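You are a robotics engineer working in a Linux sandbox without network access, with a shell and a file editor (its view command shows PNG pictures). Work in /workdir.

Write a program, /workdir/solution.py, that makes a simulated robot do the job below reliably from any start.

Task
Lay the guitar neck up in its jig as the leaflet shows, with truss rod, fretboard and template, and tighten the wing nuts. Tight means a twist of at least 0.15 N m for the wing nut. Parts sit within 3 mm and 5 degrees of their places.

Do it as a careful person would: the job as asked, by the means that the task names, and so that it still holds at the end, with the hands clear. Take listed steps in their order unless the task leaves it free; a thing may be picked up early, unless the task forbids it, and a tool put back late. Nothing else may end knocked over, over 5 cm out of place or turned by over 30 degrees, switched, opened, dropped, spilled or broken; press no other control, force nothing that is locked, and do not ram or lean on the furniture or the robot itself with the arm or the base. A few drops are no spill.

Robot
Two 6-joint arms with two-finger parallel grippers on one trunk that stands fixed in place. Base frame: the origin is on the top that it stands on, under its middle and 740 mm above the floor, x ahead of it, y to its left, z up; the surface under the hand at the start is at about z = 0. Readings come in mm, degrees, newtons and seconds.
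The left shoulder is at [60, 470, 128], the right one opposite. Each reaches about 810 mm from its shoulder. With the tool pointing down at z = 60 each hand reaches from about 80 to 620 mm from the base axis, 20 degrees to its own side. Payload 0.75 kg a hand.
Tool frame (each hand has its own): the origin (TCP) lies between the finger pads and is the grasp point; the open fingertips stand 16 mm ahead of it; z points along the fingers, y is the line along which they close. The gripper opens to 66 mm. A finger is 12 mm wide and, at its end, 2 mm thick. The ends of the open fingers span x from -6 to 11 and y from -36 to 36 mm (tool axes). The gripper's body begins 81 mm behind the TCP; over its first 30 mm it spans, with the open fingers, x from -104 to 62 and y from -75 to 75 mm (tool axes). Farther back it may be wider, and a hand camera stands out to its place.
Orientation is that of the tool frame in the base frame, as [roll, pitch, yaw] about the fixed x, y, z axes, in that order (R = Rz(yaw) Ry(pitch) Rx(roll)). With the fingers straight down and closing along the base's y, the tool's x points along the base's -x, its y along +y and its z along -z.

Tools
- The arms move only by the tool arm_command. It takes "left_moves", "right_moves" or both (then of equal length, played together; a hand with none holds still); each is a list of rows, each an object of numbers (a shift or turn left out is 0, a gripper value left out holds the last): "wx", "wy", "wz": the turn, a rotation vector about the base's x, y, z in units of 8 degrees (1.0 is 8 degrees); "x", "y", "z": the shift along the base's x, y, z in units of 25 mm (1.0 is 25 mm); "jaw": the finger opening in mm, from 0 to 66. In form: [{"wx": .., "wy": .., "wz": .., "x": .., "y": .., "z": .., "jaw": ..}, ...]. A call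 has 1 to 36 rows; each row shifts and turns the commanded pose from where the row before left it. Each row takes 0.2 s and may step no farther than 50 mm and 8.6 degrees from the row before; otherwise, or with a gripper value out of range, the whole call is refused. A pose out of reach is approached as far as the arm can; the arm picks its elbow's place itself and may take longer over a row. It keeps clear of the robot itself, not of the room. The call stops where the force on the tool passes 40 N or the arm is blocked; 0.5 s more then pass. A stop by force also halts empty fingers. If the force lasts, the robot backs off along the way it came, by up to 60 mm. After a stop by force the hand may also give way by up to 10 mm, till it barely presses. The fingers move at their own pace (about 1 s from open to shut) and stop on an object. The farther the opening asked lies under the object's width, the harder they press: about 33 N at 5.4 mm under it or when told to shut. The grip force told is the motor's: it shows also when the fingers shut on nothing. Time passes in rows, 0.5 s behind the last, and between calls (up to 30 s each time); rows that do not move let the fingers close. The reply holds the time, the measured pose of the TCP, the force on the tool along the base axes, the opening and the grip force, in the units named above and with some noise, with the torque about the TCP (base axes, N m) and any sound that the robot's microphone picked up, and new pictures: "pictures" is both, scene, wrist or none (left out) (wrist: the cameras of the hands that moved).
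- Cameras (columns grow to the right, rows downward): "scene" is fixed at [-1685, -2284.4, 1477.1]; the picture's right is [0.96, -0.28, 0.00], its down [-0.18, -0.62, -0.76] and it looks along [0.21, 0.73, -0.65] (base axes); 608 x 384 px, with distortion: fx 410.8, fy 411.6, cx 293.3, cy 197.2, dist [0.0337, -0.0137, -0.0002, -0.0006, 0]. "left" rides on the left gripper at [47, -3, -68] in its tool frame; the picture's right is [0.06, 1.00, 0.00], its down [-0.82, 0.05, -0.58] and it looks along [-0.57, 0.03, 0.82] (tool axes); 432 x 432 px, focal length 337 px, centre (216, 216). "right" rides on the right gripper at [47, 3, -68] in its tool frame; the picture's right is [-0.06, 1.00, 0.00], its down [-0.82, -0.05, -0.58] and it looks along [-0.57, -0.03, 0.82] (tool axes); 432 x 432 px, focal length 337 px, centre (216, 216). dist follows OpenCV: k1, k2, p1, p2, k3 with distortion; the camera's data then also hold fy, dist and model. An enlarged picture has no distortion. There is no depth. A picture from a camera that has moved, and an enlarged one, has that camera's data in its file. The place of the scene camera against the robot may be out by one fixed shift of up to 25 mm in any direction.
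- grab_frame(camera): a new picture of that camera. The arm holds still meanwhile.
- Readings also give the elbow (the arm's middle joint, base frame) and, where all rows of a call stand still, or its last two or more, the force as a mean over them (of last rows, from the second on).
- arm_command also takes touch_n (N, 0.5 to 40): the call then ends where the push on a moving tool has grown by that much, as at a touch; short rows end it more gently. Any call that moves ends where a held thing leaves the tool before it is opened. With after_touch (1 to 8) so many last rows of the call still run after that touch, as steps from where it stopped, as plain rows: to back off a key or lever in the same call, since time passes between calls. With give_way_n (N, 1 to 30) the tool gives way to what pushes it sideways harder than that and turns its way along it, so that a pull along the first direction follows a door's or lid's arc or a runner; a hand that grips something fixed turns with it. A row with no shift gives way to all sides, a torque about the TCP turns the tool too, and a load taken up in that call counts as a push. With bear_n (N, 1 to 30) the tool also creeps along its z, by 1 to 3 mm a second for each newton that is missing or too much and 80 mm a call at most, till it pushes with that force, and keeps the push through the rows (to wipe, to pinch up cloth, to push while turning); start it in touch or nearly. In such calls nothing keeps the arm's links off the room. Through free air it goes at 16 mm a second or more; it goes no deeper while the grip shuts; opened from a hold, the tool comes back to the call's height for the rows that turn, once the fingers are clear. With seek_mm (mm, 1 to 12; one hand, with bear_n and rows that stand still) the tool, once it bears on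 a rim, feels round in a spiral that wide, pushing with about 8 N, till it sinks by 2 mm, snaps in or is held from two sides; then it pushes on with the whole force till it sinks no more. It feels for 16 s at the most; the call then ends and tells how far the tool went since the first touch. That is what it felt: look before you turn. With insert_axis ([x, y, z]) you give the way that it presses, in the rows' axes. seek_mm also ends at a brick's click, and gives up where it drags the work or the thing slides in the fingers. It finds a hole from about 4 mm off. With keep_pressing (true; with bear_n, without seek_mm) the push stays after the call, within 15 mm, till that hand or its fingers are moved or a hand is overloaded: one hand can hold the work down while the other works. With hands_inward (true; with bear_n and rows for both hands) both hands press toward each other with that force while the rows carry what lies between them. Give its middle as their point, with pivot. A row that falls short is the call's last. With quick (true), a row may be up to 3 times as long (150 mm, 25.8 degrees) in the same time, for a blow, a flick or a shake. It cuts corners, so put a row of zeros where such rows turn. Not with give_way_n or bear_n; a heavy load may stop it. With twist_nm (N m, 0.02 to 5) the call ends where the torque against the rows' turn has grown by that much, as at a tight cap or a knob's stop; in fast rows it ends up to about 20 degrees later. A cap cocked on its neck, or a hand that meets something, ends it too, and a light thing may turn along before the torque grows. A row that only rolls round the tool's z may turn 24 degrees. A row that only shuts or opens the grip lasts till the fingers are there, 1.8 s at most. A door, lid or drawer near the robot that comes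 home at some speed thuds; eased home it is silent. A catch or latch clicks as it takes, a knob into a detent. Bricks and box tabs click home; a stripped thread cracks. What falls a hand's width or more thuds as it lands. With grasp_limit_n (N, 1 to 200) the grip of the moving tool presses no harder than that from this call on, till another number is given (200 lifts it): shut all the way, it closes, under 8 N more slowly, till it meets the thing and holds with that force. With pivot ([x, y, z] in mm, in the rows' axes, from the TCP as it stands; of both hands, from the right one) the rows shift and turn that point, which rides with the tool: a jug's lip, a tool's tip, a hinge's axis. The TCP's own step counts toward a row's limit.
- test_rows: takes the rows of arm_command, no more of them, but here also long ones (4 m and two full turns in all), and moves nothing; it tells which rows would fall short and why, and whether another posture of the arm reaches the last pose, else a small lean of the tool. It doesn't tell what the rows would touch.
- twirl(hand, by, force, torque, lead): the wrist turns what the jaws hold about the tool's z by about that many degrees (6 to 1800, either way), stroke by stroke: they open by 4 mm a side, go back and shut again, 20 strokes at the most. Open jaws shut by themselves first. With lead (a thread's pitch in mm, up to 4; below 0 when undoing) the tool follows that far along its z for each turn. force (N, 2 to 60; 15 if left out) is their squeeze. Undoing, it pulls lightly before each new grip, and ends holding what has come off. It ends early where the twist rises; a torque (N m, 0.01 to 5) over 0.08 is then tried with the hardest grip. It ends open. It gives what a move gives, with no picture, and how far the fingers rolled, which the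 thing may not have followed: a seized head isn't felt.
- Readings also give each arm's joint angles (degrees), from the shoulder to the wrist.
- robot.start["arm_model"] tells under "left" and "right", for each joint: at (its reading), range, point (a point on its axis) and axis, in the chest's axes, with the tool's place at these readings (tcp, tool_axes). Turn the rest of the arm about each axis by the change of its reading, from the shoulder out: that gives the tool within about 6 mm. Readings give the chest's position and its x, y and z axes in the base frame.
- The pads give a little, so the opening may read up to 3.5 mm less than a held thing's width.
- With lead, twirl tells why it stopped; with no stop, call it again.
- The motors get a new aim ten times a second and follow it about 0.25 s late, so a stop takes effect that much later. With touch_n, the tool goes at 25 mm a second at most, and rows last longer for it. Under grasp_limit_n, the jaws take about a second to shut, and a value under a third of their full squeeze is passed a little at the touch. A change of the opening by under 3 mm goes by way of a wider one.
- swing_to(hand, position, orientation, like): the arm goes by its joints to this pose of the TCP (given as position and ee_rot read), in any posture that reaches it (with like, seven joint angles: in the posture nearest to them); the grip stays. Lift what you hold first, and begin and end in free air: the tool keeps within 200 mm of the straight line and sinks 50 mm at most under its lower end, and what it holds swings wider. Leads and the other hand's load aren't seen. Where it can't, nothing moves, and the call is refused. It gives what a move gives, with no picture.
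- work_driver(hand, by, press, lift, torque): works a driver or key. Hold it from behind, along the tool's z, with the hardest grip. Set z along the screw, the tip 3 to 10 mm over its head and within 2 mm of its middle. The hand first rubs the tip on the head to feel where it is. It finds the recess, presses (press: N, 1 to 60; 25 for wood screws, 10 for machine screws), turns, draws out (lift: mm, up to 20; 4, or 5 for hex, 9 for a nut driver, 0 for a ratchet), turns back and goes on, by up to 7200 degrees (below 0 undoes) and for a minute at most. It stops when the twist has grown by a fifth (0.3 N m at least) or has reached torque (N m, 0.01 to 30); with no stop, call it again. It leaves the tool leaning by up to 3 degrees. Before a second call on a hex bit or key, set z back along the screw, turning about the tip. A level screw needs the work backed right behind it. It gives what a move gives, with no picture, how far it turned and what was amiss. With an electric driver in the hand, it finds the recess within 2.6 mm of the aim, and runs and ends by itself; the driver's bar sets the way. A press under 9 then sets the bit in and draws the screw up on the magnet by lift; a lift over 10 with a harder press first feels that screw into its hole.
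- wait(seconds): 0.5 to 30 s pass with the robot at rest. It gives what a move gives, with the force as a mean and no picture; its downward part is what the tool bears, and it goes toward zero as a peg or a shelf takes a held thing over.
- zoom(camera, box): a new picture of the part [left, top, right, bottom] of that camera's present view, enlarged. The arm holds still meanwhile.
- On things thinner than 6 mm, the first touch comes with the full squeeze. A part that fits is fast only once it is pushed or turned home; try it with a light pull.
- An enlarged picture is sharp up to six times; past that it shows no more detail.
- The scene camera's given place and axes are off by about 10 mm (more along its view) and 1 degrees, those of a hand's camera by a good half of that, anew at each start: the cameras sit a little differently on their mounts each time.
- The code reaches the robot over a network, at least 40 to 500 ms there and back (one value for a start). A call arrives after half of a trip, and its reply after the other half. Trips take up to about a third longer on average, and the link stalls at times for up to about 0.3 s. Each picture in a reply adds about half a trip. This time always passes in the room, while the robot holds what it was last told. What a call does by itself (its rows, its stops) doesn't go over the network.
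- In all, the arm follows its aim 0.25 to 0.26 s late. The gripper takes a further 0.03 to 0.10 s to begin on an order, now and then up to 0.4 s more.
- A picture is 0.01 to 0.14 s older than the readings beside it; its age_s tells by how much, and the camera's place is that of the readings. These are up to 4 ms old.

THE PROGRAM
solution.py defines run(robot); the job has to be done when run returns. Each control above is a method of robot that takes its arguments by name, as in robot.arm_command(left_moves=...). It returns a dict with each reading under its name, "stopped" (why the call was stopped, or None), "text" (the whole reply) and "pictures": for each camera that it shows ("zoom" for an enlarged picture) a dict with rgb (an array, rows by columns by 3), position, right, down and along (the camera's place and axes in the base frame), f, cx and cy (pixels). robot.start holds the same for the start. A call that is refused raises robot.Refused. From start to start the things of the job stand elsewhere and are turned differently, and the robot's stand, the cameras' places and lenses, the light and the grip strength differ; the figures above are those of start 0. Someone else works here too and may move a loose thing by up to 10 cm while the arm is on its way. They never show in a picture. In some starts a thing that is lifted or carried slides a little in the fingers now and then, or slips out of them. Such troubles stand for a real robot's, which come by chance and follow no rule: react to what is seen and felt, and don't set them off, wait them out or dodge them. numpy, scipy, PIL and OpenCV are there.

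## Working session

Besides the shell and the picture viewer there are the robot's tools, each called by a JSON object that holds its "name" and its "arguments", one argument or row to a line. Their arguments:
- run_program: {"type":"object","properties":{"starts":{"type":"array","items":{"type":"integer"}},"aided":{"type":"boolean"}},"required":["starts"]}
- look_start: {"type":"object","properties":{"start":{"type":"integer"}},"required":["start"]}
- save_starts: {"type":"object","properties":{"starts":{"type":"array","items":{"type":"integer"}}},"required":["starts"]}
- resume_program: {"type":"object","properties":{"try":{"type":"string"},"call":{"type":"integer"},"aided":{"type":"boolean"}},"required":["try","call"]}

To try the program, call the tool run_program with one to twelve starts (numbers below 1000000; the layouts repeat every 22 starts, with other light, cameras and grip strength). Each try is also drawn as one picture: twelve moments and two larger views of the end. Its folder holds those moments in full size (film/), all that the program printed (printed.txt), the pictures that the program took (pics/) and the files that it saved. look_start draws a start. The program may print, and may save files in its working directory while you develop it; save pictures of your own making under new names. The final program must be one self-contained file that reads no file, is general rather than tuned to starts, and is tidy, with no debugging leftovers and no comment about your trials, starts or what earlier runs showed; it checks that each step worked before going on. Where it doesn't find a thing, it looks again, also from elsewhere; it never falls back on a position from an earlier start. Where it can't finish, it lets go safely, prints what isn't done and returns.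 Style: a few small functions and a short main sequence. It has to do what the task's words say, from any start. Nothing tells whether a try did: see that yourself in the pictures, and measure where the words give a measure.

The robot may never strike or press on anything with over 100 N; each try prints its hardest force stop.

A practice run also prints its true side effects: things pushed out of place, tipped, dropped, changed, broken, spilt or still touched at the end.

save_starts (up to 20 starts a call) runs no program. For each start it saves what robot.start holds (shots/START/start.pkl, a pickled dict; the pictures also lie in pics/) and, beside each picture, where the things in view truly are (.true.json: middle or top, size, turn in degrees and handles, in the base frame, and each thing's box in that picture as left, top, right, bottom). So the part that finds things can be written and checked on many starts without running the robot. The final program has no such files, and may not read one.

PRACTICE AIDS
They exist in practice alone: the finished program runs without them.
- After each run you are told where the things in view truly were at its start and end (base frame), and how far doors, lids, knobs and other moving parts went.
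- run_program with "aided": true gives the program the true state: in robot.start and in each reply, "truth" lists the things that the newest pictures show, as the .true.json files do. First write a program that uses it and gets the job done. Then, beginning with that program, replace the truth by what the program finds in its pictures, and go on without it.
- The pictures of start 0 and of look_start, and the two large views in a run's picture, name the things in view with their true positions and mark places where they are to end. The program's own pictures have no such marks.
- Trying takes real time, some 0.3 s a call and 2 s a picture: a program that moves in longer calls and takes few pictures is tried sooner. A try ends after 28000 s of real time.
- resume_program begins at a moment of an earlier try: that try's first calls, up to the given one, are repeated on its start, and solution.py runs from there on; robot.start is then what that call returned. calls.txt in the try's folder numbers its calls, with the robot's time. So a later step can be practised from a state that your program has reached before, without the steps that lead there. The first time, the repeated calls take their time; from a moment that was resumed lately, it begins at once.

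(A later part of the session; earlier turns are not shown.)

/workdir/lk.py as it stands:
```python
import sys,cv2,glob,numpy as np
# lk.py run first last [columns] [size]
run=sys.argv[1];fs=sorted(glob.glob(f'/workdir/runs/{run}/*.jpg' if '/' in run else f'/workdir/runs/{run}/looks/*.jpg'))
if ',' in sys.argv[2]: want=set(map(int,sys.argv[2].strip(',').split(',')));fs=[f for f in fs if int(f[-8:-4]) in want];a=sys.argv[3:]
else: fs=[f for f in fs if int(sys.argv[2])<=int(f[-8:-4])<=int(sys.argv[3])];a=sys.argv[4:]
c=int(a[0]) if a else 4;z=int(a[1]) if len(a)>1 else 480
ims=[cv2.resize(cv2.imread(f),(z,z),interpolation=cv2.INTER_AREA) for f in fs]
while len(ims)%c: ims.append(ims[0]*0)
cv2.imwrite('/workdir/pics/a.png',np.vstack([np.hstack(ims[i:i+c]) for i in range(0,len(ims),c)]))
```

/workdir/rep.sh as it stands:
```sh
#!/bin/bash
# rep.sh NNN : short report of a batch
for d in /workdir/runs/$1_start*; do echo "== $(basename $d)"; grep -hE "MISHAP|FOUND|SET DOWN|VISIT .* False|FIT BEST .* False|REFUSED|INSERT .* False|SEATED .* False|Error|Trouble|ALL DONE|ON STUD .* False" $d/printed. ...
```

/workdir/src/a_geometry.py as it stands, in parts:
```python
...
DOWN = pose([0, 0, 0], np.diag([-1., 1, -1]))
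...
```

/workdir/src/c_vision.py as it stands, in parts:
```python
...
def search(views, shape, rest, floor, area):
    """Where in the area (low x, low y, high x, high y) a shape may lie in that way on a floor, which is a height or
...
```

{"name": "run_program", "arguments": {
  "starts": [12,14,20,9,17,4,13,15],
  "aided": true
}}

```text
start 12: the program ran to its end; ended at 1457 s after 768 calls; force stops 0; side effects: none; picture: runs/023_start12/film.png
truly, at the start (base frame, mm): routed neck blank middle [155.0, 74.0, 13.0], turned 81.0 degrees; truss rod middle [467.0, 125.0, 17.0], turned -85.0 degrees; locating pin middle [378.0, -461.0, 22.0], turned 84.0 degrees; drilled fretboard middle [530.0, 129.0, 15.0], turned -85.0 degrees; peghead template middle [502.0, -356.0, 15.0], turned -90.0 degrees; clamp bar middle [489.0, -189.0, 8.0], turned 18.0 degrees; clamp bar middle [658.0, -300.0, 8.0], turned 155.0 degrees; wing nut middle [429.0, 450.0, 9.0], turned -179.0 degrees; lower cross brace middle [368.0, 555.0, 8.0], turned 0.0 degrees; upper cross brace middle [368.0, 505.0, 8.0], turned 0.0 degrees; straight brace middle [518.0, 520.0, 8.0], turned -90.0 degrees; pin block middle [400.0, -463.0, 9.0], turned -96.0 degrees; template rest middle [503.0, -355.0, 6.0], turned -90.0 degrees; leaflet middle [691.0, 770.0, 133.0], turned -90.0 degrees; ukulele end block middle [448.0, 1010.0, 29.0], turned -90.0 degrees
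truly, at the end (base frame, mm): routed neck blank middle [367.0, -37.0, 31.0], turned -90.0 degrees; drilled fretboard middle [367.0, 55.0, 43.0], turned -90.0 degrees; peghead template middle [366.0, -267.0, 37.0], turned -90.0 degrees; clamp bar middle [367.0, 169.0, 54.0], turned -90.0 degrees; clamp bar middle [369.0, -31.0, 54.0], turned 90.0 degrees; wing nut middle [414.0, -30.0, 71.0], turned 136.0 degrees; wing nut middle [322.0, -30.0, 71.0], turned 124.0 degrees; pin block middle [400.0, -463.0, 9.0], turned -96.0 degrees; upper cross brace middle [368.0, 505.0, 8.0], turned 0.0 degrees; lower cross brace middle [368.0, 555.0, 8.0], turned 0.0 degrees; template rest middle [503.0, -355.0, 6.0], turned -90.0 degrees; straight brace middle [518.0, 520.0, 8.0], turned -90.0 degrees; fretboard rest middle [505.0, 127.0, 6.0], turned -85.0 degrees
..........................................................................................................................................................................................................................................................................................................................................................................................................................................................................................................................................................................................................................................................................................................................................................................................................................................................................................................................................................................................................................................................................................................................................................................................................................................................................................................................................................................................................................................................................................................................................................................................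.........................................................................................................................................................................................................................................................................................................................................................................................................................................................................................................................................................................................................................................................................................................................................................................................................................................................................................................................................................................................................

start 14: the program ran to its end; ended at 1402 s after 754 calls; force stops 0; side effects: none; picture: runs/023_start14/film.png
truly, at the start (base frame, mm): routed neck blank middle [182.0, 24.0, 13.0], turned 102.0 degrees; truss rod middle [458.0, 227.0, 17.0], turned -88.0 degrees; drilled fretboard middle [521.0, 228.0, 15.0], turned -88.0 degrees; peghead template middle [494.0, -303.0, 15.0], turned -94.0 degrees; clamp bar middle [514.0, -68.0, 8.0], turned -78.0 degrees; clamp bar middle [589.0, -221.0, 8.0], turned 168.0 degrees; fretboard rest middle [496.0, 228.0, 6.0], turned -88.0 degrees; pin block middle [323.0, -357.0, 9.0], turned -101.0 degrees; leaflet middle [692.0, 70.0, 133.0], turned -90.0 degrees
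truly, at the end (base frame, mm): routed neck blank middle [368.0, 63.0, 31.0], turned -90.0 degrees; drilled fretboard middle [367.0, 156.0, 43.0], turned -90.0 degrees; peghead template middle [367.0, -168.0, 37.0], turned -90.0 degrees; clamp bar middle [367.0, 270.0, 54.0], turned 89.0 degrees; clamp bar middle [368.0, 70.0, 54.0], turned 90.0 degrees; wing nut middle [414.0, 270.0, 71.0], turned -130.0 degrees; wing nut middle [322.0, 70.0, 71.0], turned -154.0 degrees; pin block middle [322.0, -357.0, 9.0], turned -102.0 degrees; upper cross brace middle [368.0, 605.0, 8.0], turned 0.0 degrees; template rest middle [495.0, -303.0, 6.0], turned -94.0 degrees; lower cross brace middle [368.0, 655.0, 8.0], turned 0.0 degrees; fretboard rest middle [496.0, 228.0, 6.0], turned -88.0 degrees; straight brace middle [518.0, 620.0, 8.0], turned -90.0 degrees
..........................................................................................................................................................................................................................................................................................................................................................................................................................................................................................................................................................................................................................................................................................................................................................................................................................................................................................................................................................................................................................................................................................................................................................................................................................................................................................................................................................................................................................................................................................................................................................................................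.........................................................................................................................................................................................................................................................................................................................................................................................................................................................................................................................................................................................................................................................................................................................................................................................................................................................................................................................................................................................................

start 20: the program ran to its end; ended at 381 s after 254 calls; force stops 0; side effects: none; picture: runs/023_start20/film.png
truly, at the start (base frame, mm): routed neck blank middle [182.0, -113.0, 13.0], turned -92.0 degrees; truss rod middle [418.0, 87.0, 17.0], turned -90.0 degrees; locating pin middle [348.0, -469.0, 22.0], turned 95.0 degrees; drilled fretboard middle [481.0, 87.0, 15.0], turned -90.0 degrees; peghead template middle [481.0, -426.0, 15.0], turned -74.0 degrees; clamp bar middle [476.0, -187.0, 8.0], turned -89.0 degrees; clamp bar middle [465.0, -262.0, 8.0], turned -82.0 degrees; fretboard rest middle [456.0, 87.0, 6.0], turned -90.0 degrees; pin block middle [326.0, -471.0, 9.0], turned -85.0 degrees; template rest middle [481.0, -424.0, 6.0], turned -74.0 degrees; leaflet middle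 [646.0, -95.0, 133.0], turned -90.0 degrees
truly, at the end (base frame, mm): routed neck blank middle [319.0, -88.0, 31.0], turned -90.0 degrees; truss rod middle [318.0, 5.0, 34.0], turned -90.0 degrees; locating pin middle [402.0, 261.0, 3.0], turned 179.0 degrees; locating pin middle [350.0, -469.0, 22.0], turned 95.0 degrees; drilled fretboard middle [481.0, 87.0, 15.0], turned -90.0 degrees; peghead template middle [481.0, -426.0, 15.0], turned -74.0 degrees; clamp bar middle [476.0, -187.0, 8.0], turned -89.0 degrees; clamp bar middle [465.0, -262.0, 8.0], turned -82.0 degrees; pin block middle [328.0, -471.0, 9.0], turned -85.0 degrees; template rest middle [481.0, -424.0, 6.0], turned -74.0 degrees; fretboard rest middle [456.0, 87.0, 6.0], turned -90.0 degrees
................................................................................................................................................................................................................................................................................................................................................................................................................................................................................................................................................................................................................................................................................................................................................................................................................................................................................................................................................................................................................................................................................................................................................................................................................................................................................................................................................................................................................................................................................................................................................................................................................................................................................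...................................................................................................................................................................................................................................................................................................................................................................................................................................................................................................................................................................................................................................................................................................................................................................................................................................................................................................................

start 9: the program ran to its end; ended at 1428 s after 709 calls; force stops 0; side effects: none; picture: runs/023_start9/film.png
truly, at the start (base frame, mm): routed neck blank middle [151.0, -5.0, 13.0], turned 96.0 degrees; truss rod middle [474.0, 150.0, 17.0], turned -93.0 degrees; drilled fretboard middle [536.0, 146.0, 15.0], turned -93.0 degrees; peghead template middle [555.0, -386.0, 15.0], turned -115.0 degrees; clamp bar middle [507.0, -117.0, 8.0], turned -92.0 degrees; clamp bar middle [507.0, -194.0, 8.0], turned -84.0 degrees; wing nut middle [357.0, 337.0, 9.0], turned 167.0 degrees; wing nut middle [481.0, 437.0, 9.0], turned -60.0 degrees; wing nut middle [301.0, 410.0, 9.0], turned -162.0 degrees; wing nut middle [341.0, 455.0, 9.0], turned 33.0 degrees; fretboard rest middle [512.0, 147.0, 6.0], turned -93.0 degrees; leaflet middle [692.0, -30.0, 133.0], turned -90.0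 degrees; pin block middle [340.0, -484.0, 9.0], turned -63.0 degrees
truly, at the end (base frame, mm): routed neck blank middle [368.0, -38.0, 31.0], turned -90.0 degrees; drilled fretboard middle [368.0, 55.0, 43.0], turned -90.0 degrees; peghead template middle [366.0, -268.0, 37.0], turned -90.0 degrees; clamp bar middle [367.0, 169.0, 54.0], turned 90.0 degrees; clamp bar middle [369.0, -29.0, 54.0], turned -90.0 degrees; wing nut middle [414.0, -30.0, 71.0], turned 129.0 degrees; wing nut middle [322.0, 170.0, 71.0], turned -128.0 degrees; wing nut middle [322.0, -30.0, 71.0], turned -14.0 degrees; pin block middle [340.0, -484.0, 9.0], turned -63.0 degrees; upper cross brace middle [368.0, 505.0, 8.0], turned 0.0 degrees; lower cross brace middle [368.0, 555.0, 8.0], turned 0.0 degrees; straight brace middle [518.0, 520.0, 8.0], turned -90.0 degrees; template rest middle [556.0, -385.0, 6.0], turned -115.0 degrees; fretboard rest middle [511.0, 147.0, 6.0], turned -93.0 degrees
......................................................................................................................................................................................................................................................................................................................................................................................................................................................................................................................................................................................................................................................................................................................................................................................................................................................................................................................................................................................................................................................................................................................................................................................................................................................................................................................................................................................................................................................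.............................................................................................................................................................................................................................................................................................................................................................................................................................................................................................................................................................................................................................................................................................................................................................................................................................................................................................................................................................................................................................................................................................................................................

start 17: the program ran to its end; ended at 375 s after 206 calls; force stops 0; side effects: none; picture: runs/023_start17/film.png
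truly, at the start (base frame, mm): routed neck blank middle [145.0, -12.0, 13.0], turned 89.0 degrees; truss rod middle [465.0, 130.0, 17.0], turned -90.0 degrees; drilled fretboard middle [528.0, 130.0, 15.0], turned -90.0 degrees; peghead template middle [509.0, -342.0, 15.0], turned -111.0 degrees; clamp bar middle [508.0, -157.0, 8.0], turned -95.0 degrees; clamp bar middle [260.0, -146.0, 8.0], turned 178.0 degrees; wing nut middle [608.0, 231.0, 9.0], turned 64.0 degrees; fretboard rest middle [503.0, 130.0, 6.0], turned -90.0 degrees; template rest middle [511.0, -341.0, 6.0], turned -111.0 degrees; pin block middle [335.0, -457.0, 9.0], turned -113.0 degrees; leaflet middle [692.0, -30.0, 133.0], turned -90.0 degrees
truly, at the end (base frame, mm): routed neck blank middle [368.0, -37.0, 31.0], turned -90.0 degrees; truss rod middle [466.0, 130.0, 15.0], turned -87.0 degrees; locating pin middle [315.0, -449.0, 22.0], turned 67.0 degrees; locating pin middle [355.0, -466.0, 22.0], turned 67.0 degrees; drilled fretboard middle [528.0, 130.0, 15.0], turned -90.0 degrees; peghead template middle [509.0, -342.0, 15.0], turned -111.0 degrees; clamp bar middle [508.0, -157.0, 8.0], turned -95.0 degrees; clamp bar middle [260.0, -146.0, 8.0], turned 178.0 degrees; pin block middle [335.0, -457.0, 9.0], turned -113.0 degrees; upper cross brace middle [368.0, 505.0, 8.0], turned 0.0 degrees; lower cross brace middle [368.0, 555.0, 8.0], turned 0.0 degrees; template rest middle [511.0, -341.0, 6.0], turned -111.0 degrees; fretboard rest middle [503.0, 130.0, 6.0], turned -90.0 degrees
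................................................................................................................................................................................................................................................................................................................................................................................................................................................................................................................................................................................................................................................................................................................................................................................................................................................................................................................................................................................................................................................................................................................................................................................................................................................................................................................................................................................................................................................................................................................................................................................................................................................................................................................................................................................................................................................................................................................................................................................................................................................................................................................................................................................................................................................................................................................................................................................................................................................................................................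...................................................................................................

start 4: the program ran to its end; ended at 80 s after 44 calls; force stops 0; side effects: none; picture: runs/023_start4/film.png
truly, at the start (base frame, mm): routed neck blank middle [189.0, -27.0, 13.0], turned -90.0 degrees; truss rod middle [418.0, 136.0, 17.0], turned -89.0 degrees; drilled fretboard middle [481.0, 137.0, 15.0], turned -89.0 degrees; peghead template middle [459.0, -271.0, 15.0], turned -84.0 degrees; clamp bar middle [460.0, -140.0, 8.0], turned -92.0 degrees; clamp bar middle [574.0, -353.0, 8.0], turned -11.0 degrees; template rest middle [460.0, -270.0, 6.0], turned -84.0 degrees; pin block middle [275.0, -469.0, 9.0], turned -92.0 degrees; fretboard rest middle [456.0, 136.0, 6.0], turned -89.0 degrees; leaflet middle [646.0, 7.0, 133.0], turned -90.0 degrees
truly, at the end (base frame, mm): routed neck blank middle [189.0, -27.0, 13.0], turned -90.0 degrees; truss rod middle [418.0, 136.0, 17.0], turned -89.0 degrees; locating pin middle [253.0, -468.0, 22.0], turned 88.0 degrees; locating pin middle [297.0, -469.0, 22.0], turned 88.0 degrees; drilled fretboard middle [481.0, 137.0, 15.0], turned -89.0 degrees; peghead template middle [459.0, -271.0, 15.0], turned -84.0 degrees; clamp bar middle [460.0, -140.0, 8.0], turned -92.0 degrees; clamp bar middle [574.0, -353.0, 8.0], turned -11.0 degrees; wing nut middle [72.0, 196.0, 9.0], turned -92.0 degrees; wing nut middle [73.0, 126.0, 9.0], turned -115.0 degrees; pin block middle [275.0, -469.0, 9.0], turned -92.0 degrees; upper cross brace middle [318.0, 505.0, 8.0], turned 0.0 degrees; lower cross brace middle [318.0, 555.0, 8.0], turned 0.0 degrees; template rest middle [460.0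, -270.0, 6.0], turned -84.0 degrees; straight brace middle [468.0, 520.0, 8.0], turned -90.0 degrees; fretboard rest middle [456.0, 136.0, 6.0], turned -89.0 degrees
.........................................................................................................................................................................................................................................................................................................................................................................................................................................................................................................................................................................................................................................................................................................................................................................................................................................................................................................................................................................................................................................................................................................................................................................................................................................................................................................................................................................................................................................................................................................................................................................................................................................................................................................................................................................................................................................................................................................................................................................................................................................................................................................................................................................................................................................................................................................................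..........................................................................................................................................................................................................................................................................

start 13: the program ran to its end; ended at 512 s after 298 calls; force stops 0; side effects: none; picture: runs/023_start13/film.png
truly, at the start (base frame, mm): routed neck blank middle [178.0, 5.0, 13.0], turned -79.0 degrees; truss rod middle [474.0, 344.0, 17.0], turned -91.0 degrees; drilled fretboard middle [537.0, 343.0, 15.0], turned -91.0 degrees; peghead template middle [517.0, -189.0, 15.0], turned -101.0 degrees; clamp bar middle [509.0, 73.0, 8.0], turned -84.0 degrees; clamp bar middle [509.0, -49.0, 8.0], turned -94.0 degrees; string pack middle [318.0, -610.0, 9.0], turned -93.0 degrees; leaflet middle [507.0, -720.0, 133.0], turned -90.0 degrees; fretboard rest middle [512.0, 343.0, 6.0], turned -91.0 degrees; pin block middle [361.0, -221.0, 9.0], turned -90.0 degrees; leaflet middle [694.0, 188.0, 133.0], turned -92.0 degrees
truly, at the end (base frame, mm): routed neck blank middle [368.0, 162.0, 31.0], turned -90.0 degrees; truss rod middle [367.0, 255.0, 34.0], turned -90.0 degrees; locating pin middle [384.0, 464.0, 43.0], turned 102.0 degrees; locating pin middle [356.0, 82.0, 48.0], turned 106.0 degrees; drilled fretboard middle [537.0, 343.0, 15.0], turned -91.0 degrees; peghead template middle [517.0, -189.0, 15.0], turned -101.0 degrees; clamp bar middle [509.0, 73.0, 8.0], turned -84.0 degrees; clamp bar middle [509.0, -49.0, 8.0], turned -94.0 degrees; pin block middle [362.0, -217.0, 9.0], turned -90.0 degrees; string pack middle [318.0, -610.0, 9.0], turned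 -93.0 degrees; fretboard rest middle [512.0, 343.0, 6.0], turned -91.0 degrees; upper cross brace middle [368.0, 705.0, 8.0], turned 0.0 degrees; template rest middle [518.0, -188.0, 6.0], turned -101.0 degrees; leaflet middle [507.0, -720.0, 133.0], turned -90.0 degrees; lower cross brace middle [368.0, 755.0, 8.0], turned 0.0 degrees
.............................................................................................................................................................................................................................................................................................................................................................................................................................................................................................................................................................................................................................................................................................................................................................................................................................................................................................................................................................................................................................................................................................................................................................................................................................................................................................................................................................................................................................................................................................................................................................................................................................................................................................................................................................................................................................................................................................................................................................................................................................................................................................................................................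......................................................................................................................................................................................................................................................................................................................................................................................................................................................

start 15: the program ran to its end; ended at 1378 s after 739 calls; force stops 0; side effects: none; picture: runs/023_start15/film.png
truly, at the start (base frame, mm): routed neck blank middle [219.0, -86.0, 13.0], turned -94.0 degrees; truss rod middle [467.0, 189.0, 17.0], turned -89.0 degrees; drilled fretboard middle [530.0, 190.0, 15.0], turned -89.0 degrees; peghead template middle [532.0, -321.0, 15.0], turned -83.0 degrees; clamp bar middle [526.0, -98.0, 8.0], turned -104.0 degrees; clamp bar middle [519.0, -160.0, 8.0], turned -91.0 degrees; fretboard rest middle [505.0, 189.0, 6.0], turned -89.0 degrees; template rest middle [532.0, -320.0, 6.0], turned -83.0 degrees; pin block middle [390.0, -431.0, 9.0], turned -79.0 degrees; leaflet middle [698.0, 43.0, 133.0], turned -90.0 degrees
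truly, at the end (base frame, mm): routed neck blank middle [368.0, 12.0, 31.0], turned -90.0 degrees; locating pin middle [385.0, 314.0, 43.0], turned -75.0 degrees; drilled fretboard middle [369.0, 104.0, 43.0], turned -90.0 degrees; peghead template middle [367.0, -218.0, 37.0], turned -90.0 degrees; clamp bar middle [367.0, 219.0, 54.0], turned 90.0 degrees; clamp bar middle [367.0, 19.0, 54.0], turned -90.0 degrees; wing nut middle [322.0, 20.0, 71.0], turned 61.0 degrees; wing nut middle [414.0, 220.0, 71.0], turned 23.0 degrees; wing nut middle [322.0, 220.0, 71.0], turned 55.0 degrees; pin block middle [392.0, -430.0, 9.0], turned -79.0 degrees; upper cross brace middle [368.0, 555.0, 8.0], turned 0.0 degrees; lower cross brace middle [368.0, 605.0, 8.0], turned 0.0 degrees; template rest middle [533.0, -320.0, 6.0], turned -83.0 degrees; straight brace middle [518.0, 570.0, 8.0], turned -90.0 degrees; fretboard rest middle [505.0, 189.0, 6.0], turned -89.0 degrees; string pack middle [318.0, -760.0, 9.0], turned -93.0 degrees
....................................................................................................................................................................................................................................................................................................................................................................................................................................................................................................................................................................................................................................................................................................................................................................................................................................................................................................................................................................................................................................................................................................................................................................................................................................................................................................................................................................................................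...............................................................................................................................................................................................................................................................................................................................................................................................................................................................................................................................................................................................................................................................................................................................................................................................................................................................................................................................................................................................................................................................................................................................................................................................
```

```bash
cd /workdir; ./rep.sh 023
```

```text
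== 023_start12
[114 206s] SET DOWN pin 0 (199.0,-0.7,0.0 yaw 0.13 tilt 0.00)
[142 250s] INSERT pin 0 False [ 1.02  1.57  5.72  0.19 -0.24  0.22]
[185 326s] INSERT pin 1 False [-1.06 -0.5   9.11  0.1   0.16 -0.18]
[281 491s] SET DOWN bar 0 (200.3,1.0,0.0 yaw -0.03 tilt 0.00)
[341 586s] INSERT bar 1 False [-1.81 -0.56 26.86 -0.03  0.4   0.07]
[513 936s] SET DOWN nut 3 (199.9,-0.5,0.0 yaw 0.08 tilt 0.00)
[767 1455s] ALL DONE
== 023_start13
[108 190s] SET DOWN pin 0 (197.7,1.0,0.0 yaw -0.10 tilt 0.00)
[169 287s] INSERT pin 1 False [-1.97  1.1   9.29  0.46  0.94 -0.02]
[190 329s] SEATED pin 1 False [0. 0. 0. 0. 0. 0.]
[190 329s] MISHAP Mishap does not lie right in fit_in
[190 329s] VISIT pin 1 False
[208 357s] VISIT pin 1 False
[254 438s] VISIT pin 1 False
[297 510s] VISIT pin 1 False
    raise Trouble(f'{part} is lost')
<run_path>.Trouble: pin 1 is lost
== 023_start14
[49 98s] INSERT neck False [-0.22  0.02  4.65  0.33 -0.3  -0.12]
[124 212s] SET DOWN pin 0 (199.3,0.1,0.0 yaw 0.18 tilt 0.00)
[239 382s] INSERT template False [-1.54  0.37 10.   -0.09 -0.12 -0.17]
[275 454s] SET DOWN bar 1 (200.7,1.9,0.0 yaw -0.41 tilt 0.00)
[330 541s] INSERT bar 0 False [-0.89 -0.1  27.91  0.47  0.1  -0.04]
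[343 577s] INSERT bar 0 False [-0.25  0.6  28.14  0.83  0.5  -0.18]
[356 598s] INSERT bar 0 False [-0.26  0.33 28.34  0.7   0.42 -0.05]
[369 634s] INSERT bar 0 False [ 3.11 -0.32 26.91  0.82  0.7  -1.12]
[370 636s] MISHAP Mishap does not go in in lower_into
[380 651s] SET DOWN bar 0 (200.0,0.9,0.0 yaw 30.00 tilt 0.00)
[389 665s] FOUND AGAIN bar 0 (195.9,10.2,-1.7 yaw 30.35 tilt 0.49) TRUE bar 0 [199.0, 8.0, 8.0] yaw 31.0 tilt 0 z [0.0, 16.0]
[394 676s] MISHAP Mishap is not where it was in take < fetch < pick_for
[405 692s] FOUND AGAIN bar 0 (196.1,11.3,0.5 yaw 30.36 tilt 0.33) TRUE bar 0 [199.0, 8.0, 8.0] yaw 31.0 tilt 0 z [0.0, 16.0]
[753 1401s] ALL DONE
== 023_start15
[50 92s] INSERT neck False [-0.86  0.15  4.9   0.27  0.49 -0.14]
[125 221s] SET DOWN pin 0 (213.6,-0.5,0.0 yaw 0.02 tilt 0.00)
[180 304s] INSERT pin 1 False [-1.22  0.78  7.33  0.05  0.31  0.12]
[208 353s] MISHAP Slipped slips from the fingers in arrive < send < glide < shift < lift < take < fetch < pick_for
[209 354s] MISHAP Slipped slips from the fingers in arrive < send < set_jaw < free_hand
[218 366s] FOUND AGAIN board (531.2,190.9,11.6 yaw -87.97 tilt 0.18) TRUE board [529.0, 190.0, 15.0] yaw -88.0 tilt 0 z [12.0, 18.0]
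[246 416s] INSERT board False [ 0.63  0.45  2.44  0.14 -0.19  0.1 ]
[317 549s] SET DOWN bar 1 (216.2,2.8,0.0 yaw -0.33 tilt 0.00)
[375 636s] INSERT bar 0 False [-2.22  1.05 27.56  0.4   0.53  0.15]
[738 1376s] ALL DONE
== 023_start17
[74 134s] INSERT neck False [-1.2  -0.38  4.17  0.17  0.14  0.18]
[105 178s] MISHAP Slipped slips from the fingers in arrive < send < glide < bring < lower_into
[106 179s] MISHAP Slipped slips from the fingers in arrive < send < set_jaw < free_hand
[116 191s] FOUND AGAIN rod (467.1,128.8,14.7 yaw -86.59 tilt 1.74) TRUE rod [466.0, 130.0, 15.0] yaw -87.0 tilt 90 z [11.0, 19.0]
[122 208s] MISHAP Mishap is not where it was in take < fetch < pick_for
[132 222s] FOUND AGAIN rod (470.1,129.9,6.0 yaw -87.98 tilt 1.21) TRUE rod [466.0, 130.0, 15.0] yaw -87.0 tilt 90 z [11.0, 19.0]
[138 240s] MISHAP Mishap is not where it was in take < fetch < pick_for
[148 252s] FOUND AGAIN rod (463.8,131.4,21.8 yaw -86.40 tilt 2.77) TRUE rod [466.0, 130.0, 15.0] yaw -87.0 tilt 90 z [11.0, 19.0]
[154 270s] MISHAP Mishap is not where it was in take < fetch < pick_for
[164 284s] FOUND AGAIN rod (467.4,130.0,12.6 yaw -86.97 tilt 1.30) TRUE rod [466.0, 130.0, 15.0] yaw -87.0 tilt 90 z [11.0, 19.0]
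[170 302s] MISHAP Mishap is not where it was in take < fetch < pick_for
[180 316s] FOUND AGAIN rod (470.7,130.1,4.4 yaw -87.95 tilt 1.10) TRUE rod [466.0, 130.0, 15.0] yaw -87.0 tilt 90 z [11.0, 19.0]
[186 334s] MISHAP Mishap is not where it was in take < fetch < pick_for
[196 348s] FOUND AGAIN rod (466.1,130.0,15.9 yaw -86.68 tilt 2.09) TRUE rod [466.0, 130.0, 15.0] yaw -87.0 tilt 90 z [11.0, 19.0]
[202 367s] MISHAP Mishap is not where it was in take < fetch < pick_for
    raise Trouble(f'{part} {mishap}') from None
<run_path>.Trouble: rod is not where it was
== 023_start20
[108 174s] SET DOWN pin 0 (169.0,-0.8,0.0 yaw 0.00 tilt 0.00)
[146 227s] SEATED pin 0 False [0. 0. 0. 0. 0. 0.]
[146 227s] MISHAP Mishap does not lie right in fit_in
[146 227s] VISIT pin 0 False
[156 240s] FOUND AGAIN pin 0 (325.5,226.9,42.6 yaw 0.19 tilt 90.00) TRUE pin 0 [402.0, 261.0, 3.0] yaw 179.0 tilt 90 z [-1.0, 7.0]
[169 258s] MISHAP Slipped slips from the fingers in arrive < send < set_jaw < take < fetch < pick_for
[169 258s] MISHAP Mishap cannot be gripped in take < fetch < pick_for
[172 263s] VISIT pin 0 False
[182 273s] FOUND AGAIN pin 0 (325.4,200.8,42.6 yaw -179.91 tilt 90.00) TRUE pin 0 [402.0, 261.0, 3.0] yaw 179.0 tilt 90 z [-1.0, 7.0]
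[192 287s] MISHAP Slipped slips from the fingers in arrive < send < set_jaw < take < fetch < pick_for
[192 287s] MISHAP Mishap cannot be gripped in take < fetch < pick_for
[195 292s] VISIT pin 0 False
[203 302s] FOUND AGAIN pin 0 (325.6,200.4,42.5 yaw 179.86 tilt 90.00) TRUE pin 0 [402.0, 261.0, 3.0] yaw 179.0 tilt 90 z [-1.0, 7.0]
[216 322s] MISHAP Slipped slips from the fingers in arrive < send < glide < shift < lift < take < fetch < pick_for
[217 323s] MISHAP Slipped slips from the fingers in arrive < send < set_jaw < free_hand
[220 328s] VISIT pin 0 False
[230 339s] FOUND AGAIN pin 0 (325.1,200.3,42.4 yaw -179.81 tilt 90.00) TRUE pin 0 [402.0, 261.0, 3.0] yaw 179.0 tilt 90 z [-1.0, 7.0]
[242 358s] MISHAP Slipped slips from the fingers in arrive < send < set_jaw < take < fetch < pick_for
[242 358s] MISHAP Mishap cannot be gripped in take < fetch < pick_for
[247 364s] FOUND AGAIN pin 0 (325.2,200.2,42.6 yaw 179.81 tilt 90.00) TRUE pin 0 [402.0, 261.0, 3.0] yaw 179.0 tilt 90 z [-1.0, 7.0]
[249 369s] MISHAP Mishap is not where it was in fetch < pick_for
[251 372s] FOUND AGAIN pin 0 (325.5,199.8,42.7 yaw -179.83 tilt 90.00) TRUE pin 0 [402.0, 261.0, 3.0] yaw 179.0 tilt 90 z [-1.0, 7.0]
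[253 377s] MISHAP Mishap is not where it was in fetch < pick_for
    raise Trouble(f'{part} {mishap}') from None
<run_path>.Trouble: pin 0 is not where it was
== 023_start4
    raise Trouble(f'not found: {", ".join(sum(wanted, []))}')
<run_path>.Trouble: not found: template
== 023_start9
[51 108s] INSERT neck False [-1.27 -0.35  4.08  0.07  0.14 -0.12]
[128 254s] SET DOWN pin 0 (198.2,-0.5,0.0 yaw 29.83 tilt 0.00)
[267 500s] SET DOWN bar 1 (215.4,0.9,0.0 yaw -0.09 tilt 0.00)
[480 941s] SET DOWN nut 1 (199.3,0.8,0.0 yaw -0.12 tilt 0.00)
[708 1425s] ALL DONE
```

```bash
cd /workdir && sh() { awk -v a=$2 -v b=$3 '{n=substr($1,2)+0} /^\[/ && n>=a && n<=b' runs/$1/printed.txt | cut -c1-${4:-190}; }; declare -f sh > sh.sh; sh 023_start13 141 190 | grep -v "jaw\|TRUE"; echo; sh 023_start20 109 146 | grep -v "jaw"
```

```text
[142 242s] look left jig:1.00 neck:1.00 rod:0.77 pin 0:1.00
[142 242s] found at pin 0 [ 0.28  0.06  0.52 -0.05  0.03 -0.  ]
[142 242s] SEATED pin 0 True [ 0.27  0.39  0.05 -0.02  0.   -0.  ]
[142 242s] CHECKPOINT pin 0 cpu 47
[142 242s] plan pin 1 (378.5,-224.2,9.0 yaw 90.50 tilt 0.15) ('right', 6, '(-2.4,4.1,34.2 yaw -60.00 tilt 20.00)', '(349.4,76.8,29.2 yaw 120.04 tilt 0.15)')
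[145 248s] look right jig:1.00 neck:1.00 template:1.00 bar 0:1.00 bar 1:0.79 block:0.93 pin 1:1.00
[148 253s] look right jig:0.89 neck:1.00 template:0.61 bar 1:0.49 block:0.92 pin 1:1.00
[152 260s] settle right [ 0.92 -0.04  0.34  0.07 -0.08 -0.06] lag [-0.27  0.33  0.12 -0.33  0.21 -0.09]
[153 262s] lower 13.3 tool [ 373.8  -225.32   44.8 ] give [-1.38  0.35  1.07  0.17  0.03 -0.11] F [1.5, -0.6, 2.3] M [-0.1, 0.07, 0.03] w 25.0
[153 262s] close in True [-0.96 -2.    2.03  0.3  -0.01 -0.01]
[155 266s] lift 45.0 tool [ 375.75 -222.79   93.05] give [ -4.04  -0.87 -11.28  -0.8    1.34  -0.29] F [-0.9, -1.1, -3.1] M [0.06, -0.05, -0.07] w 4.6
[155 266s] TAKEN pin 1
[159 271s] look right jig:0.81 neck:1.00 rod:0.11 board:0.83 bar 0:1.00 pin 1:1.00 pin 1 in hand moved [-1.25 -0.27  1.1   0.52 -4.38 -0.08]
[160 274s] settle right [ 1.63  0.95  5.36  0.2  -0.16 -0.01] lag [-0.19  0.18  1.41 -0.29 -0.66 -0.02]
[161 274s] look right jig:0.76 neck:0.93 rod:0.15 board:0.63 bar 0:0.59 pin 1:1.00 pin 1 in hand moved [ 0.04  0.01  0.05 -0.06 -0.13  0.02]
[162 274s] look right jig:1.00 neck:0.87 rod:1.00 pin 1:0.90 pin 1 in hand moved [ 0.06  0.04  0.06 -0.02  0.44  0.01]
[167 284s] settle right [ 0.35  1.34  0.14  0.09 -0.   -0.07] lag [-0.25  0.83 -0.16 -0.2   0.34 -0.23]
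[168 286s] lower 7.9 tool [347.6   73.32  75.35] give [ 0.94  1.26  3.7   0.7  -0.32 -0.15] F [4.3, 6.4, 7.8] M [-0.1, 0.0, 0.03] w 4.7
[169 287s] lower 2.2 tool [347.85  73.97  75.34] give [ 1.24  1.86  5.94  0.96 -0.47 -0.25] F [4.6, 6.8, 8.3] M [-0.08, -0.04, -0.02] w 4.7
[169 287s] INSERT pin 1 False [-1.97  1.1   9.29  0.46  0.94 -0.02]
[170 289s] lift 25.0 tool [347.92  73.93 101.39] give [ -4.49  -0.95 -16.36  -1.55   1.15   0.04] F [-1.1, -3.6, -2.0] M [0.06, 0.0, 0.06] w 4.7
[171 289s] look right jig:0.67 neck:1.00 rod:0.90 board:0.65 bar 0:1.00 pin 1:1.00 pin 1 in hand moved [ 2.06  0.01  1.14 -0.62 -0.42  0.16]
[172 292s] settle right [ 0.11 -0.62  0.27 -0.17 -0.05 -0.06] lag [-0.26  0.85 -0.12 -0.05  0.16 -0.3 ]
[173 292s] look right jig:0.77 neck:1.00 rod:0.12 board:0.62 bar 0:1.00 pin 1:1.00 pin 1 in hand moved [-0.    0.06  0.1  -0.16  0.02  0.04]
[174 292s] look right jig:1.00 neck:0.92 rod:0.65 pin 1:0.93 pin 1 in hand moved [-0.17  0.05  0.35 -0.01 -0.2   0.01]
[178 300s] settle right [ 0.43 -0.02  1.08  0.36 -0.21  0.03] lag [-0.29  1.02 -0.2  -0.24  0.47 -0.36]
[179 302s] lower 6.9 tool [347.51  76.02  75.17] give [ 0.2   1.5   0.96  0.39 -0.1  -0.06] F [5.1, 7.6, 7.9] M [-0.1, 0.02, 0.01] w 4.7
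[180 304s] lower 4.5 tool [347.91  76.51  74.84] give [ 0.7   1.89  5.21  0.91 -0.4  -0.17] F [5.0, 7.9, 8.2] M [-0.1, -0.06, 0.01] w 4.7
[181 316s] NOTE arm_command stopped in row 2 (right hand): it sank and bears again, or is held from two sides; the commanded pose is now the measured one the right tool went since the first 
[181 316s] SOUGHT tool [352.11  80.79  64.37] give [0. 0. 0. 0. 0. 0.] F [-0.5, -1.7, 2.4] M [-0.01, 0.0, -0.02] w 4.7
[181 316s] INSERT pin 1 True [-6.65  4.78 -3.81  0.53  0.55 -0.55]
[183 319s] lift 45.0 tool [354.33  83.76 120.45] give [-2.05  2.52  3.38  0.17  0.    0.06] F [-5.5, -11.3, -2.2] M [0.04, 0.02, -0.03] w 23.6
[186 322s] look right jig:0.91 neck:0.99 rod:0.04 pin 1:0.23
[186 322s] relook right pin 1:0.21
[188 326s] look right jig:1.00 neck:0.98 rod:0.05 pin 1:0.19
[188 326s] relook right pin 1:0.25
[190 329s] look right jig:0.77 neck:0.99 rod:0.03 pin 1:0.25
[190 329s] relook right pin 1:0.31
[190 329s] SEATED pin 1 False [0. 0. 0. 0. 0. 0.]
[190 329s] MISHAP Mishap does not lie right in fit_in < persist < fit_each < run < <module> < _run_code < _run_module_as_main
[190 329s] VISIT pin 1 False

[109 174s] look right pin 0:1.00
[109 174s]     TRUE pin 0 [159.0, -2.0, 13.0] yaw 1.0 tilt 0 z [0.0, 26.0] est (167.2,-0.0,-0.0 yaw 0.03 tilt 0.00)
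[109 174s] plan pin 0 (167.2,-0.0,-0.0 yaw 0.03 tilt 0.00) ('left', 6, '(-0.0,-1.0,33.5 yaw -90.00 tilt 0.00)', '(341.5,220.1,29.0 yaw 120.12 tilt 0.08)')
[112 180s] look left pin 0:0.41
[112 180s]     TRUE pin 0 [159.0, -2.0, 13.0] yaw 1.0 tilt 0 z [0.0, 26.0] est (167.7,-1.0,-0.0 yaw -0.01 tilt 0.00)
[115 183s] look left pin 0:0.62
[115 183s]     TRUE pin 0 [159.0, -2.0, 13.0] yaw 1.0 tilt 0 z [0.0, 26.0] est (167.0,-1.8,-0.0 yaw -0.01 tilt 0.01)
[119 190s] settle left [-0.56  0.21  0.31  0.11  0.08 -0.11] lag [-0.29  0.37  0.24 -0.1  -0.12 -0.32]
[120 192s] lower 13.3 tool [166.73  -2.91  34.31] give [-0.49 -0.12  0.2   0.14  0.07  0.16] F [0.8, -1.8, 2.7] M [0.08, -0.04, 0.02] w 24.5
[120 192s] close in True [ 0.08  0.34  0.81 -0.05 -0.07  0.17]
[122 196s] lift 45.0 tool [167.12  -2.73  76.61] give [ -3.11   4.4  -17.     2.53   0.67   0.04] F [0.5, 0.8, -4.0] M [-0.07, -0.05, -0.05] w 4.5
[122 196s] TAKEN pin 0
[126 200s] look left jig:0.37 neck:1.00 rod:0.56 board:0.74 pin 0:1.00 pin 0 in hand moved [-2.58  0.33  1.18 -0.96 -6.32 -0.04]
[126 200s]     TRUE pin 0 [336.0, 217.0, 84.0] yaw 121.0 tilt 1 z [71.0, 97.0] est (344.5,222.9,65.6 yaw 120.13 tilt 6.63)
[127 202s] settle left [-0.96 -0.52 -2.02  0.19  0.34  0.07] lag [-0.41  0.04  0.24 -0.18 -0.16 -0.47]
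[128 202s] look left jig:0.40 neck:1.00 rod:0.66 board:0.93 pin 0:0.79 pin 0 in hand moved [-0.45  0.08  0.78 -0.14 -0.08 -0.01]
[128 202s]     TRUE pin 0 [336.0, 216.0, 65.0] yaw 121.0 tilt 6 z [52.0, 79.0] est (343.0,220.7,45.4 yaw 120.08 tilt 0.49)
[129 202s] look left jig:1.00 neck:1.00 rod:0.46 pin 0:1.00 pin 0 in hand moved [-0.97  0.12  2.02 -0.05  0.33 -0.01]
[129 202s]     TRUE pin 0 [334.0, 216.0, 63.0] yaw 121.0 tilt 6 z [50.0, 76.0] est (342.3,221.6,41.0 yaw 120.16 tilt 0.30)
[134 211s] settle left [-0.62 -1.21  1.18  0.15  0.16 -0.06] lag [-0.33  0.12  0.25 -0.23 -0.15 -0.26]
[135 213s] lower 6.8 tool [342.52 220.81  73.21] give [ 0.16 -0.42 -0.39  0.2   0.22 -0.02] F [1.2, 0.6, 3.4] M [0.02, 0.06, -0.04] w 4.5
[136 214s] lower 5.8 tool [342.19 220.78  69.54] give [-0.12 -0.43  1.67  0.26  0.14  0.09] F [0.6, 0.7, 6.7] M [0.08, 0.09, -0.09] w 4.5
[137 215s] lower 2.7 tool [342.48 220.37  69.25] give [ 0.18 -0.84  4.1   0.09  0.03  0.12] F [0.0, 2.1, 12.4] M [0.12, 0.19, -0.02] w 4.5
[137 215s] INSERT pin 0 True [ 0.27  0.37  1.77  0.03 -0.01  0.08]
[139 218s] lift 45.0 tool [342.93 218.64 111.88] give [ -4.64   0.39 -11.38   1.16   1.96   0.1 ] F [1.4, 0.2, -4.1] M [-0.1, -0.05, -0.05] w 23.4
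[142 221s] look left jig:0.87 neck:1.00 rod:1.00 board:1.00 pin 0:0.16
[142 221s] relook left pin 0:0.18
[142 221s]     TRUE pin 0 [402.0, 261.0, 3.0] yaw 179.0 tilt 90 z [-1.0, 7.0] est (341.0,219.8,29.2 yaw 120.13 tilt 0.06)
[144 224s] look left jig:0.84 neck:1.00 rod:0.25 pin 0:0.13
[144 224s] relook left pin 0:0.20
[144 224s]     TRUE pin 0 [402.0, 261.0, 3.0] yaw 179.0 tilt 90 z [-1.0, 7.0] est (340.9,219.9,29.2 yaw 120.15 tilt 0.07)
[146 227s] look left jig:0.92 neck:1.00 rod:0.69 board:0.82 pin 0:0.25
[146 227s] relook left pin 0:0.24
[146 227s]     TRUE pin 0 [402.0, 261.0, 3.0] yaw 179.0 tilt 90 z [-1.0, 7.0] est (340.9,219.6,29.2 yaw 120.13 tilt 0.09)
[146 227s] SEATED pin 0 False [0. 0. 0. 0. 0. 0.]
[146 227s] MISHAP Mishap does not lie right in fit_in < persist < fit_each < run < <module> < _run_code < _run_module_as_main
[146 227s] VISIT pin 0 False
```

```bash
cd /workdir && python3 lk.py 023_start20 115,126,128,129 4 480 && cp pics/a.png pics/b.png && python3 lk.py 023_start13 162,174,186,188 4 480 && python3 -c "
import cv2,numpy as np
cv2.imwrite('pics/a.png',np.vstack([cv2.imread('pics/b.png'),cv2.imread('pics/a.png')]))"; . sh.sh; sh 023_start13 155 190 | grep TRUE
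```

```text
[159 271s]     TRUE pin 1 [351.0, 81.0, 72.0] yaw 102.0 tilt 7 z [58.0, 85.0] est (348.0,79.3,58.0 yaw 120.13 tilt 3.99)
[161 274s]     TRUE pin 1 [352.0, 79.0, 53.0] yaw 102.0 tilt 2 z [40.0, 66.0] est (347.8,76.5,38.9 yaw 120.03 tilt 0.14)
[162 274s]     TRUE pin 1 [352.0, 79.0, 53.0] yaw 102.0 tilt 1 z [40.0, 66.0] est (347.9,76.6,38.9 yaw 120.04 tilt 0.39)
[171 289s]     TRUE pin 1 [353.0, 80.0, 79.0] yaw 102.0 tilt 7 z [66.0, 93.0] est (349.8,77.7,63.2 yaw 120.01 tilt 1.57)
[173 292s]     TRUE pin 1 [353.0, 81.0, 61.0] yaw 103.0 tilt 8 z [48.0, 74.0] est (349.5,78.4,44.4 yaw 120.07 tilt 0.37)
[174 292s]     TRUE pin 1 [352.0, 79.0, 56.0] yaw 103.0 tilt 9 z [43.0, 70.0] est (348.5,76.5,39.6 yaw 120.01 tilt 0.47)
[186 322s]     TRUE pin 1 [356.0, 82.0, 48.0] yaw 106.0 tilt 20 z [35.0, 62.0] est (349.8,77.3,29.1 yaw 120.05 tilt 0.15)
[188 326s]     TRUE pin 1 [356.0, 82.0, 48.0] yaw 106.0 tilt 20 z [35.0, 62.0] est (349.7,77.2,29.1 yaw 120.07 tilt 0.14)
[190 329s]     TRUE pin 1 [356.0, 82.0, 48.0] yaw 106.0 tilt 20 z [35.0, 62.0] est (349.7,77.2,29.0 yaw 120.06 tilt 0.17)
```

View /workdir/pics/a.png

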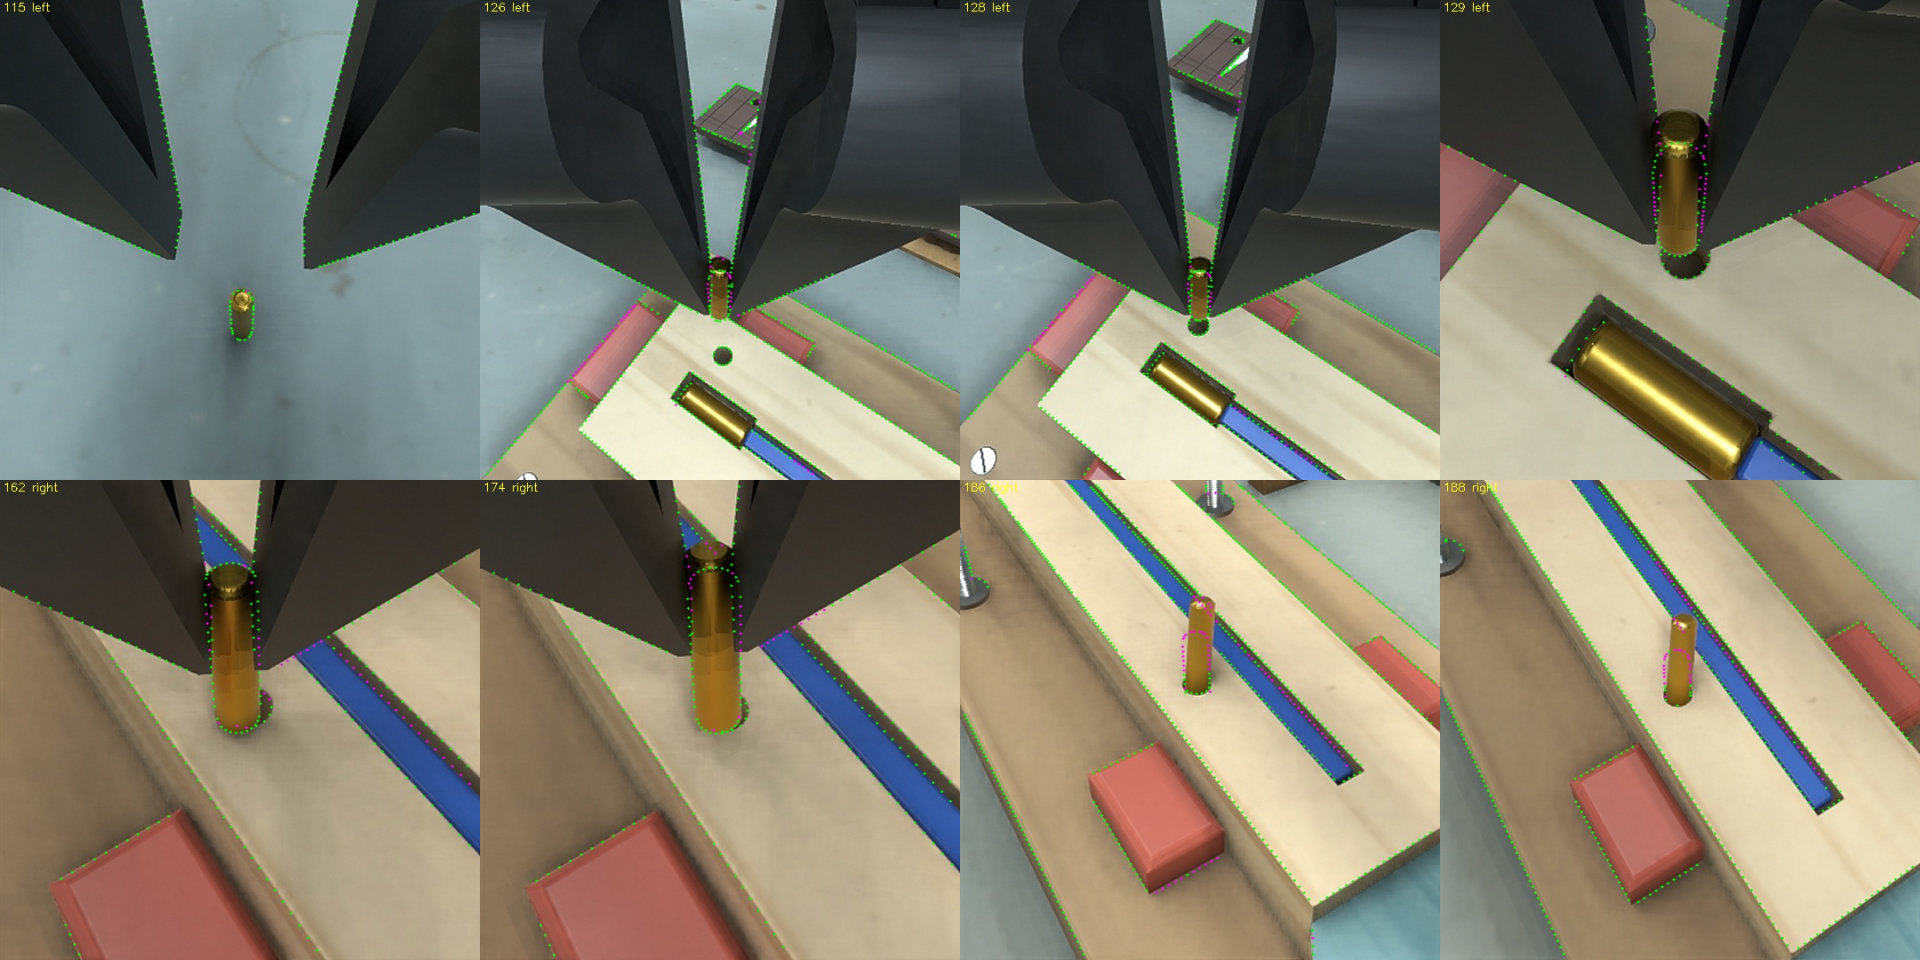

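```bash
cd /workdir && for r in runs/02[23]_start*; do echo "$(basename $r): $(grep -hE 'found at (left|right)' $r/printed.txt | sed -E 's/.*found at (.)[a-z]* \[ *[-0-9.]+ +[-0-9.]+ +([-0-9.]+).*/\1\2/' | tr '\n' ' ')"; done; python3 - <<'E'
import re,glob,numpy as np
for f in sorted(glob.glob('/workdir/runs/02[23]_start*/printed.txt')):
    out=[];held=None
    for l in open(f):
        if 'TAKEN' in l: held=l.split('TAKEN ')[1].strip();out.append('| '+held[:5]+':')
        if 'SET DOWN' in l or 'SEATED' in l or 'TURN' in l or 'INSERT' in l or 'MISHAP' in l: held=None
        m=re.search(r'TRUE (pin \d|nut \d) \[(.*?)\] yaw .* tilt (\d+) z \[(.*?),.*est \((.*?),(.*?),(.*?) yaw .* tilt (.*)\)',l)
        if m and held==m[1] and 'pin' in held: out.append(f'{float(m[7])-float(m[4]):.1f}({m[3]}/{float(m[8]):.0f})')
    print(f.split('/')[-2],' '.join(o for o in out if not o.startswith('|') or 'pin' in o))
E
```

```text
022_start1: l-1.32 l-1.09 l-1. l0.54 l1.58 
022_start12: 
022_start19: l-0.12 l-0.4 l-0.31 r3.04 l0.38 
022_start21: l1.44 l1.4 l-1.68 r-0.56 l1.18 r-0.68 
023_start12: l0.76 l-0.19 r0.54 l-0.8 
023_start13: 
023_start14: l-0.96 l-1.32 l-1.55 l-0.8 
023_start15: l0.54 l0.41 l0.03 l0.17 
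023_start17: 
023_start20: 
023_start4: 
023_start9: l0.89 l0.25 l0.22 r2.97 l0.24 
022_start1 | pin 0: -0.7(1/0) | pin 0: -1.9(0/2) -1.8(2/0) -2.0(2/0) | pin 1: -0.7(1/2) -0.8(1/0) -1.0(1/0)
022_start12 | pin 0: -1.0(1/1) | pin 0: -2.3(0/2) -3.6(3/0) -2.9(3/0) | pin 1: -0.8(1/0) -0.8(1/1) 0.1(1/1)
022_start19 | pin 0: 0.9(1/3) | pin 0: -4.9(0/5) -5.2(4/1) -5.2(4/1) | pin 1: -2.2(1/0) -2.4(1/1) -2.2(1/1)
022_start21 | pin 0: -3.2(0/1) | pin 0: 0.1(1/1) -0.1(2/0) 0.3(3/1) | pin 1: -3.1(1/2) -2.7(2/0) -3.3(2/1)
023_start12 | pin 0: -1.8(1/1) | pin 0: -4.1(0/3) -3.9(3/0) -4.9(3/1) | pin 1: -0.8(0/1) -0.7(1/0) -0.8(1/1)
023_start13 | pin 0: -2.1(1/2) | pin 0: 1.8(1/0) 1.7(1/0) 1.4(1/1) | pin 1: 0.0(7/4) -1.1(2/0) -1.1(1/0)
023_start14 | pin 0: -1.3(1/3) | pin 0: -2.6(0/2) -2.9(2/0) -3.6(2/0) | pin 1: -1.3(2/2) -1.0(1/1) -1.1(1/0)
023_start15 | pin 0: -1.3(1/2) | pin 0: -0.1(0/1) -1.0(1/0) 0.0(1/0) | pin 1: -1.2(1/3) -2.1(2/0) -2.9(2/1)
023_start17 
023_start20 | pin 0: -6.7(1/2) | pin 0: -5.4(1/7) -6.6(6/0) -9.0(6/0)
023_start4 
023_start9 | pin 0: 2.3(1/1) | pin 0: -2.7(0/3) -3.0(3/0) -4.3(3/1) | pin 1: 0.0(1/1) -0.5(1/0) -0.7(1/1)
```

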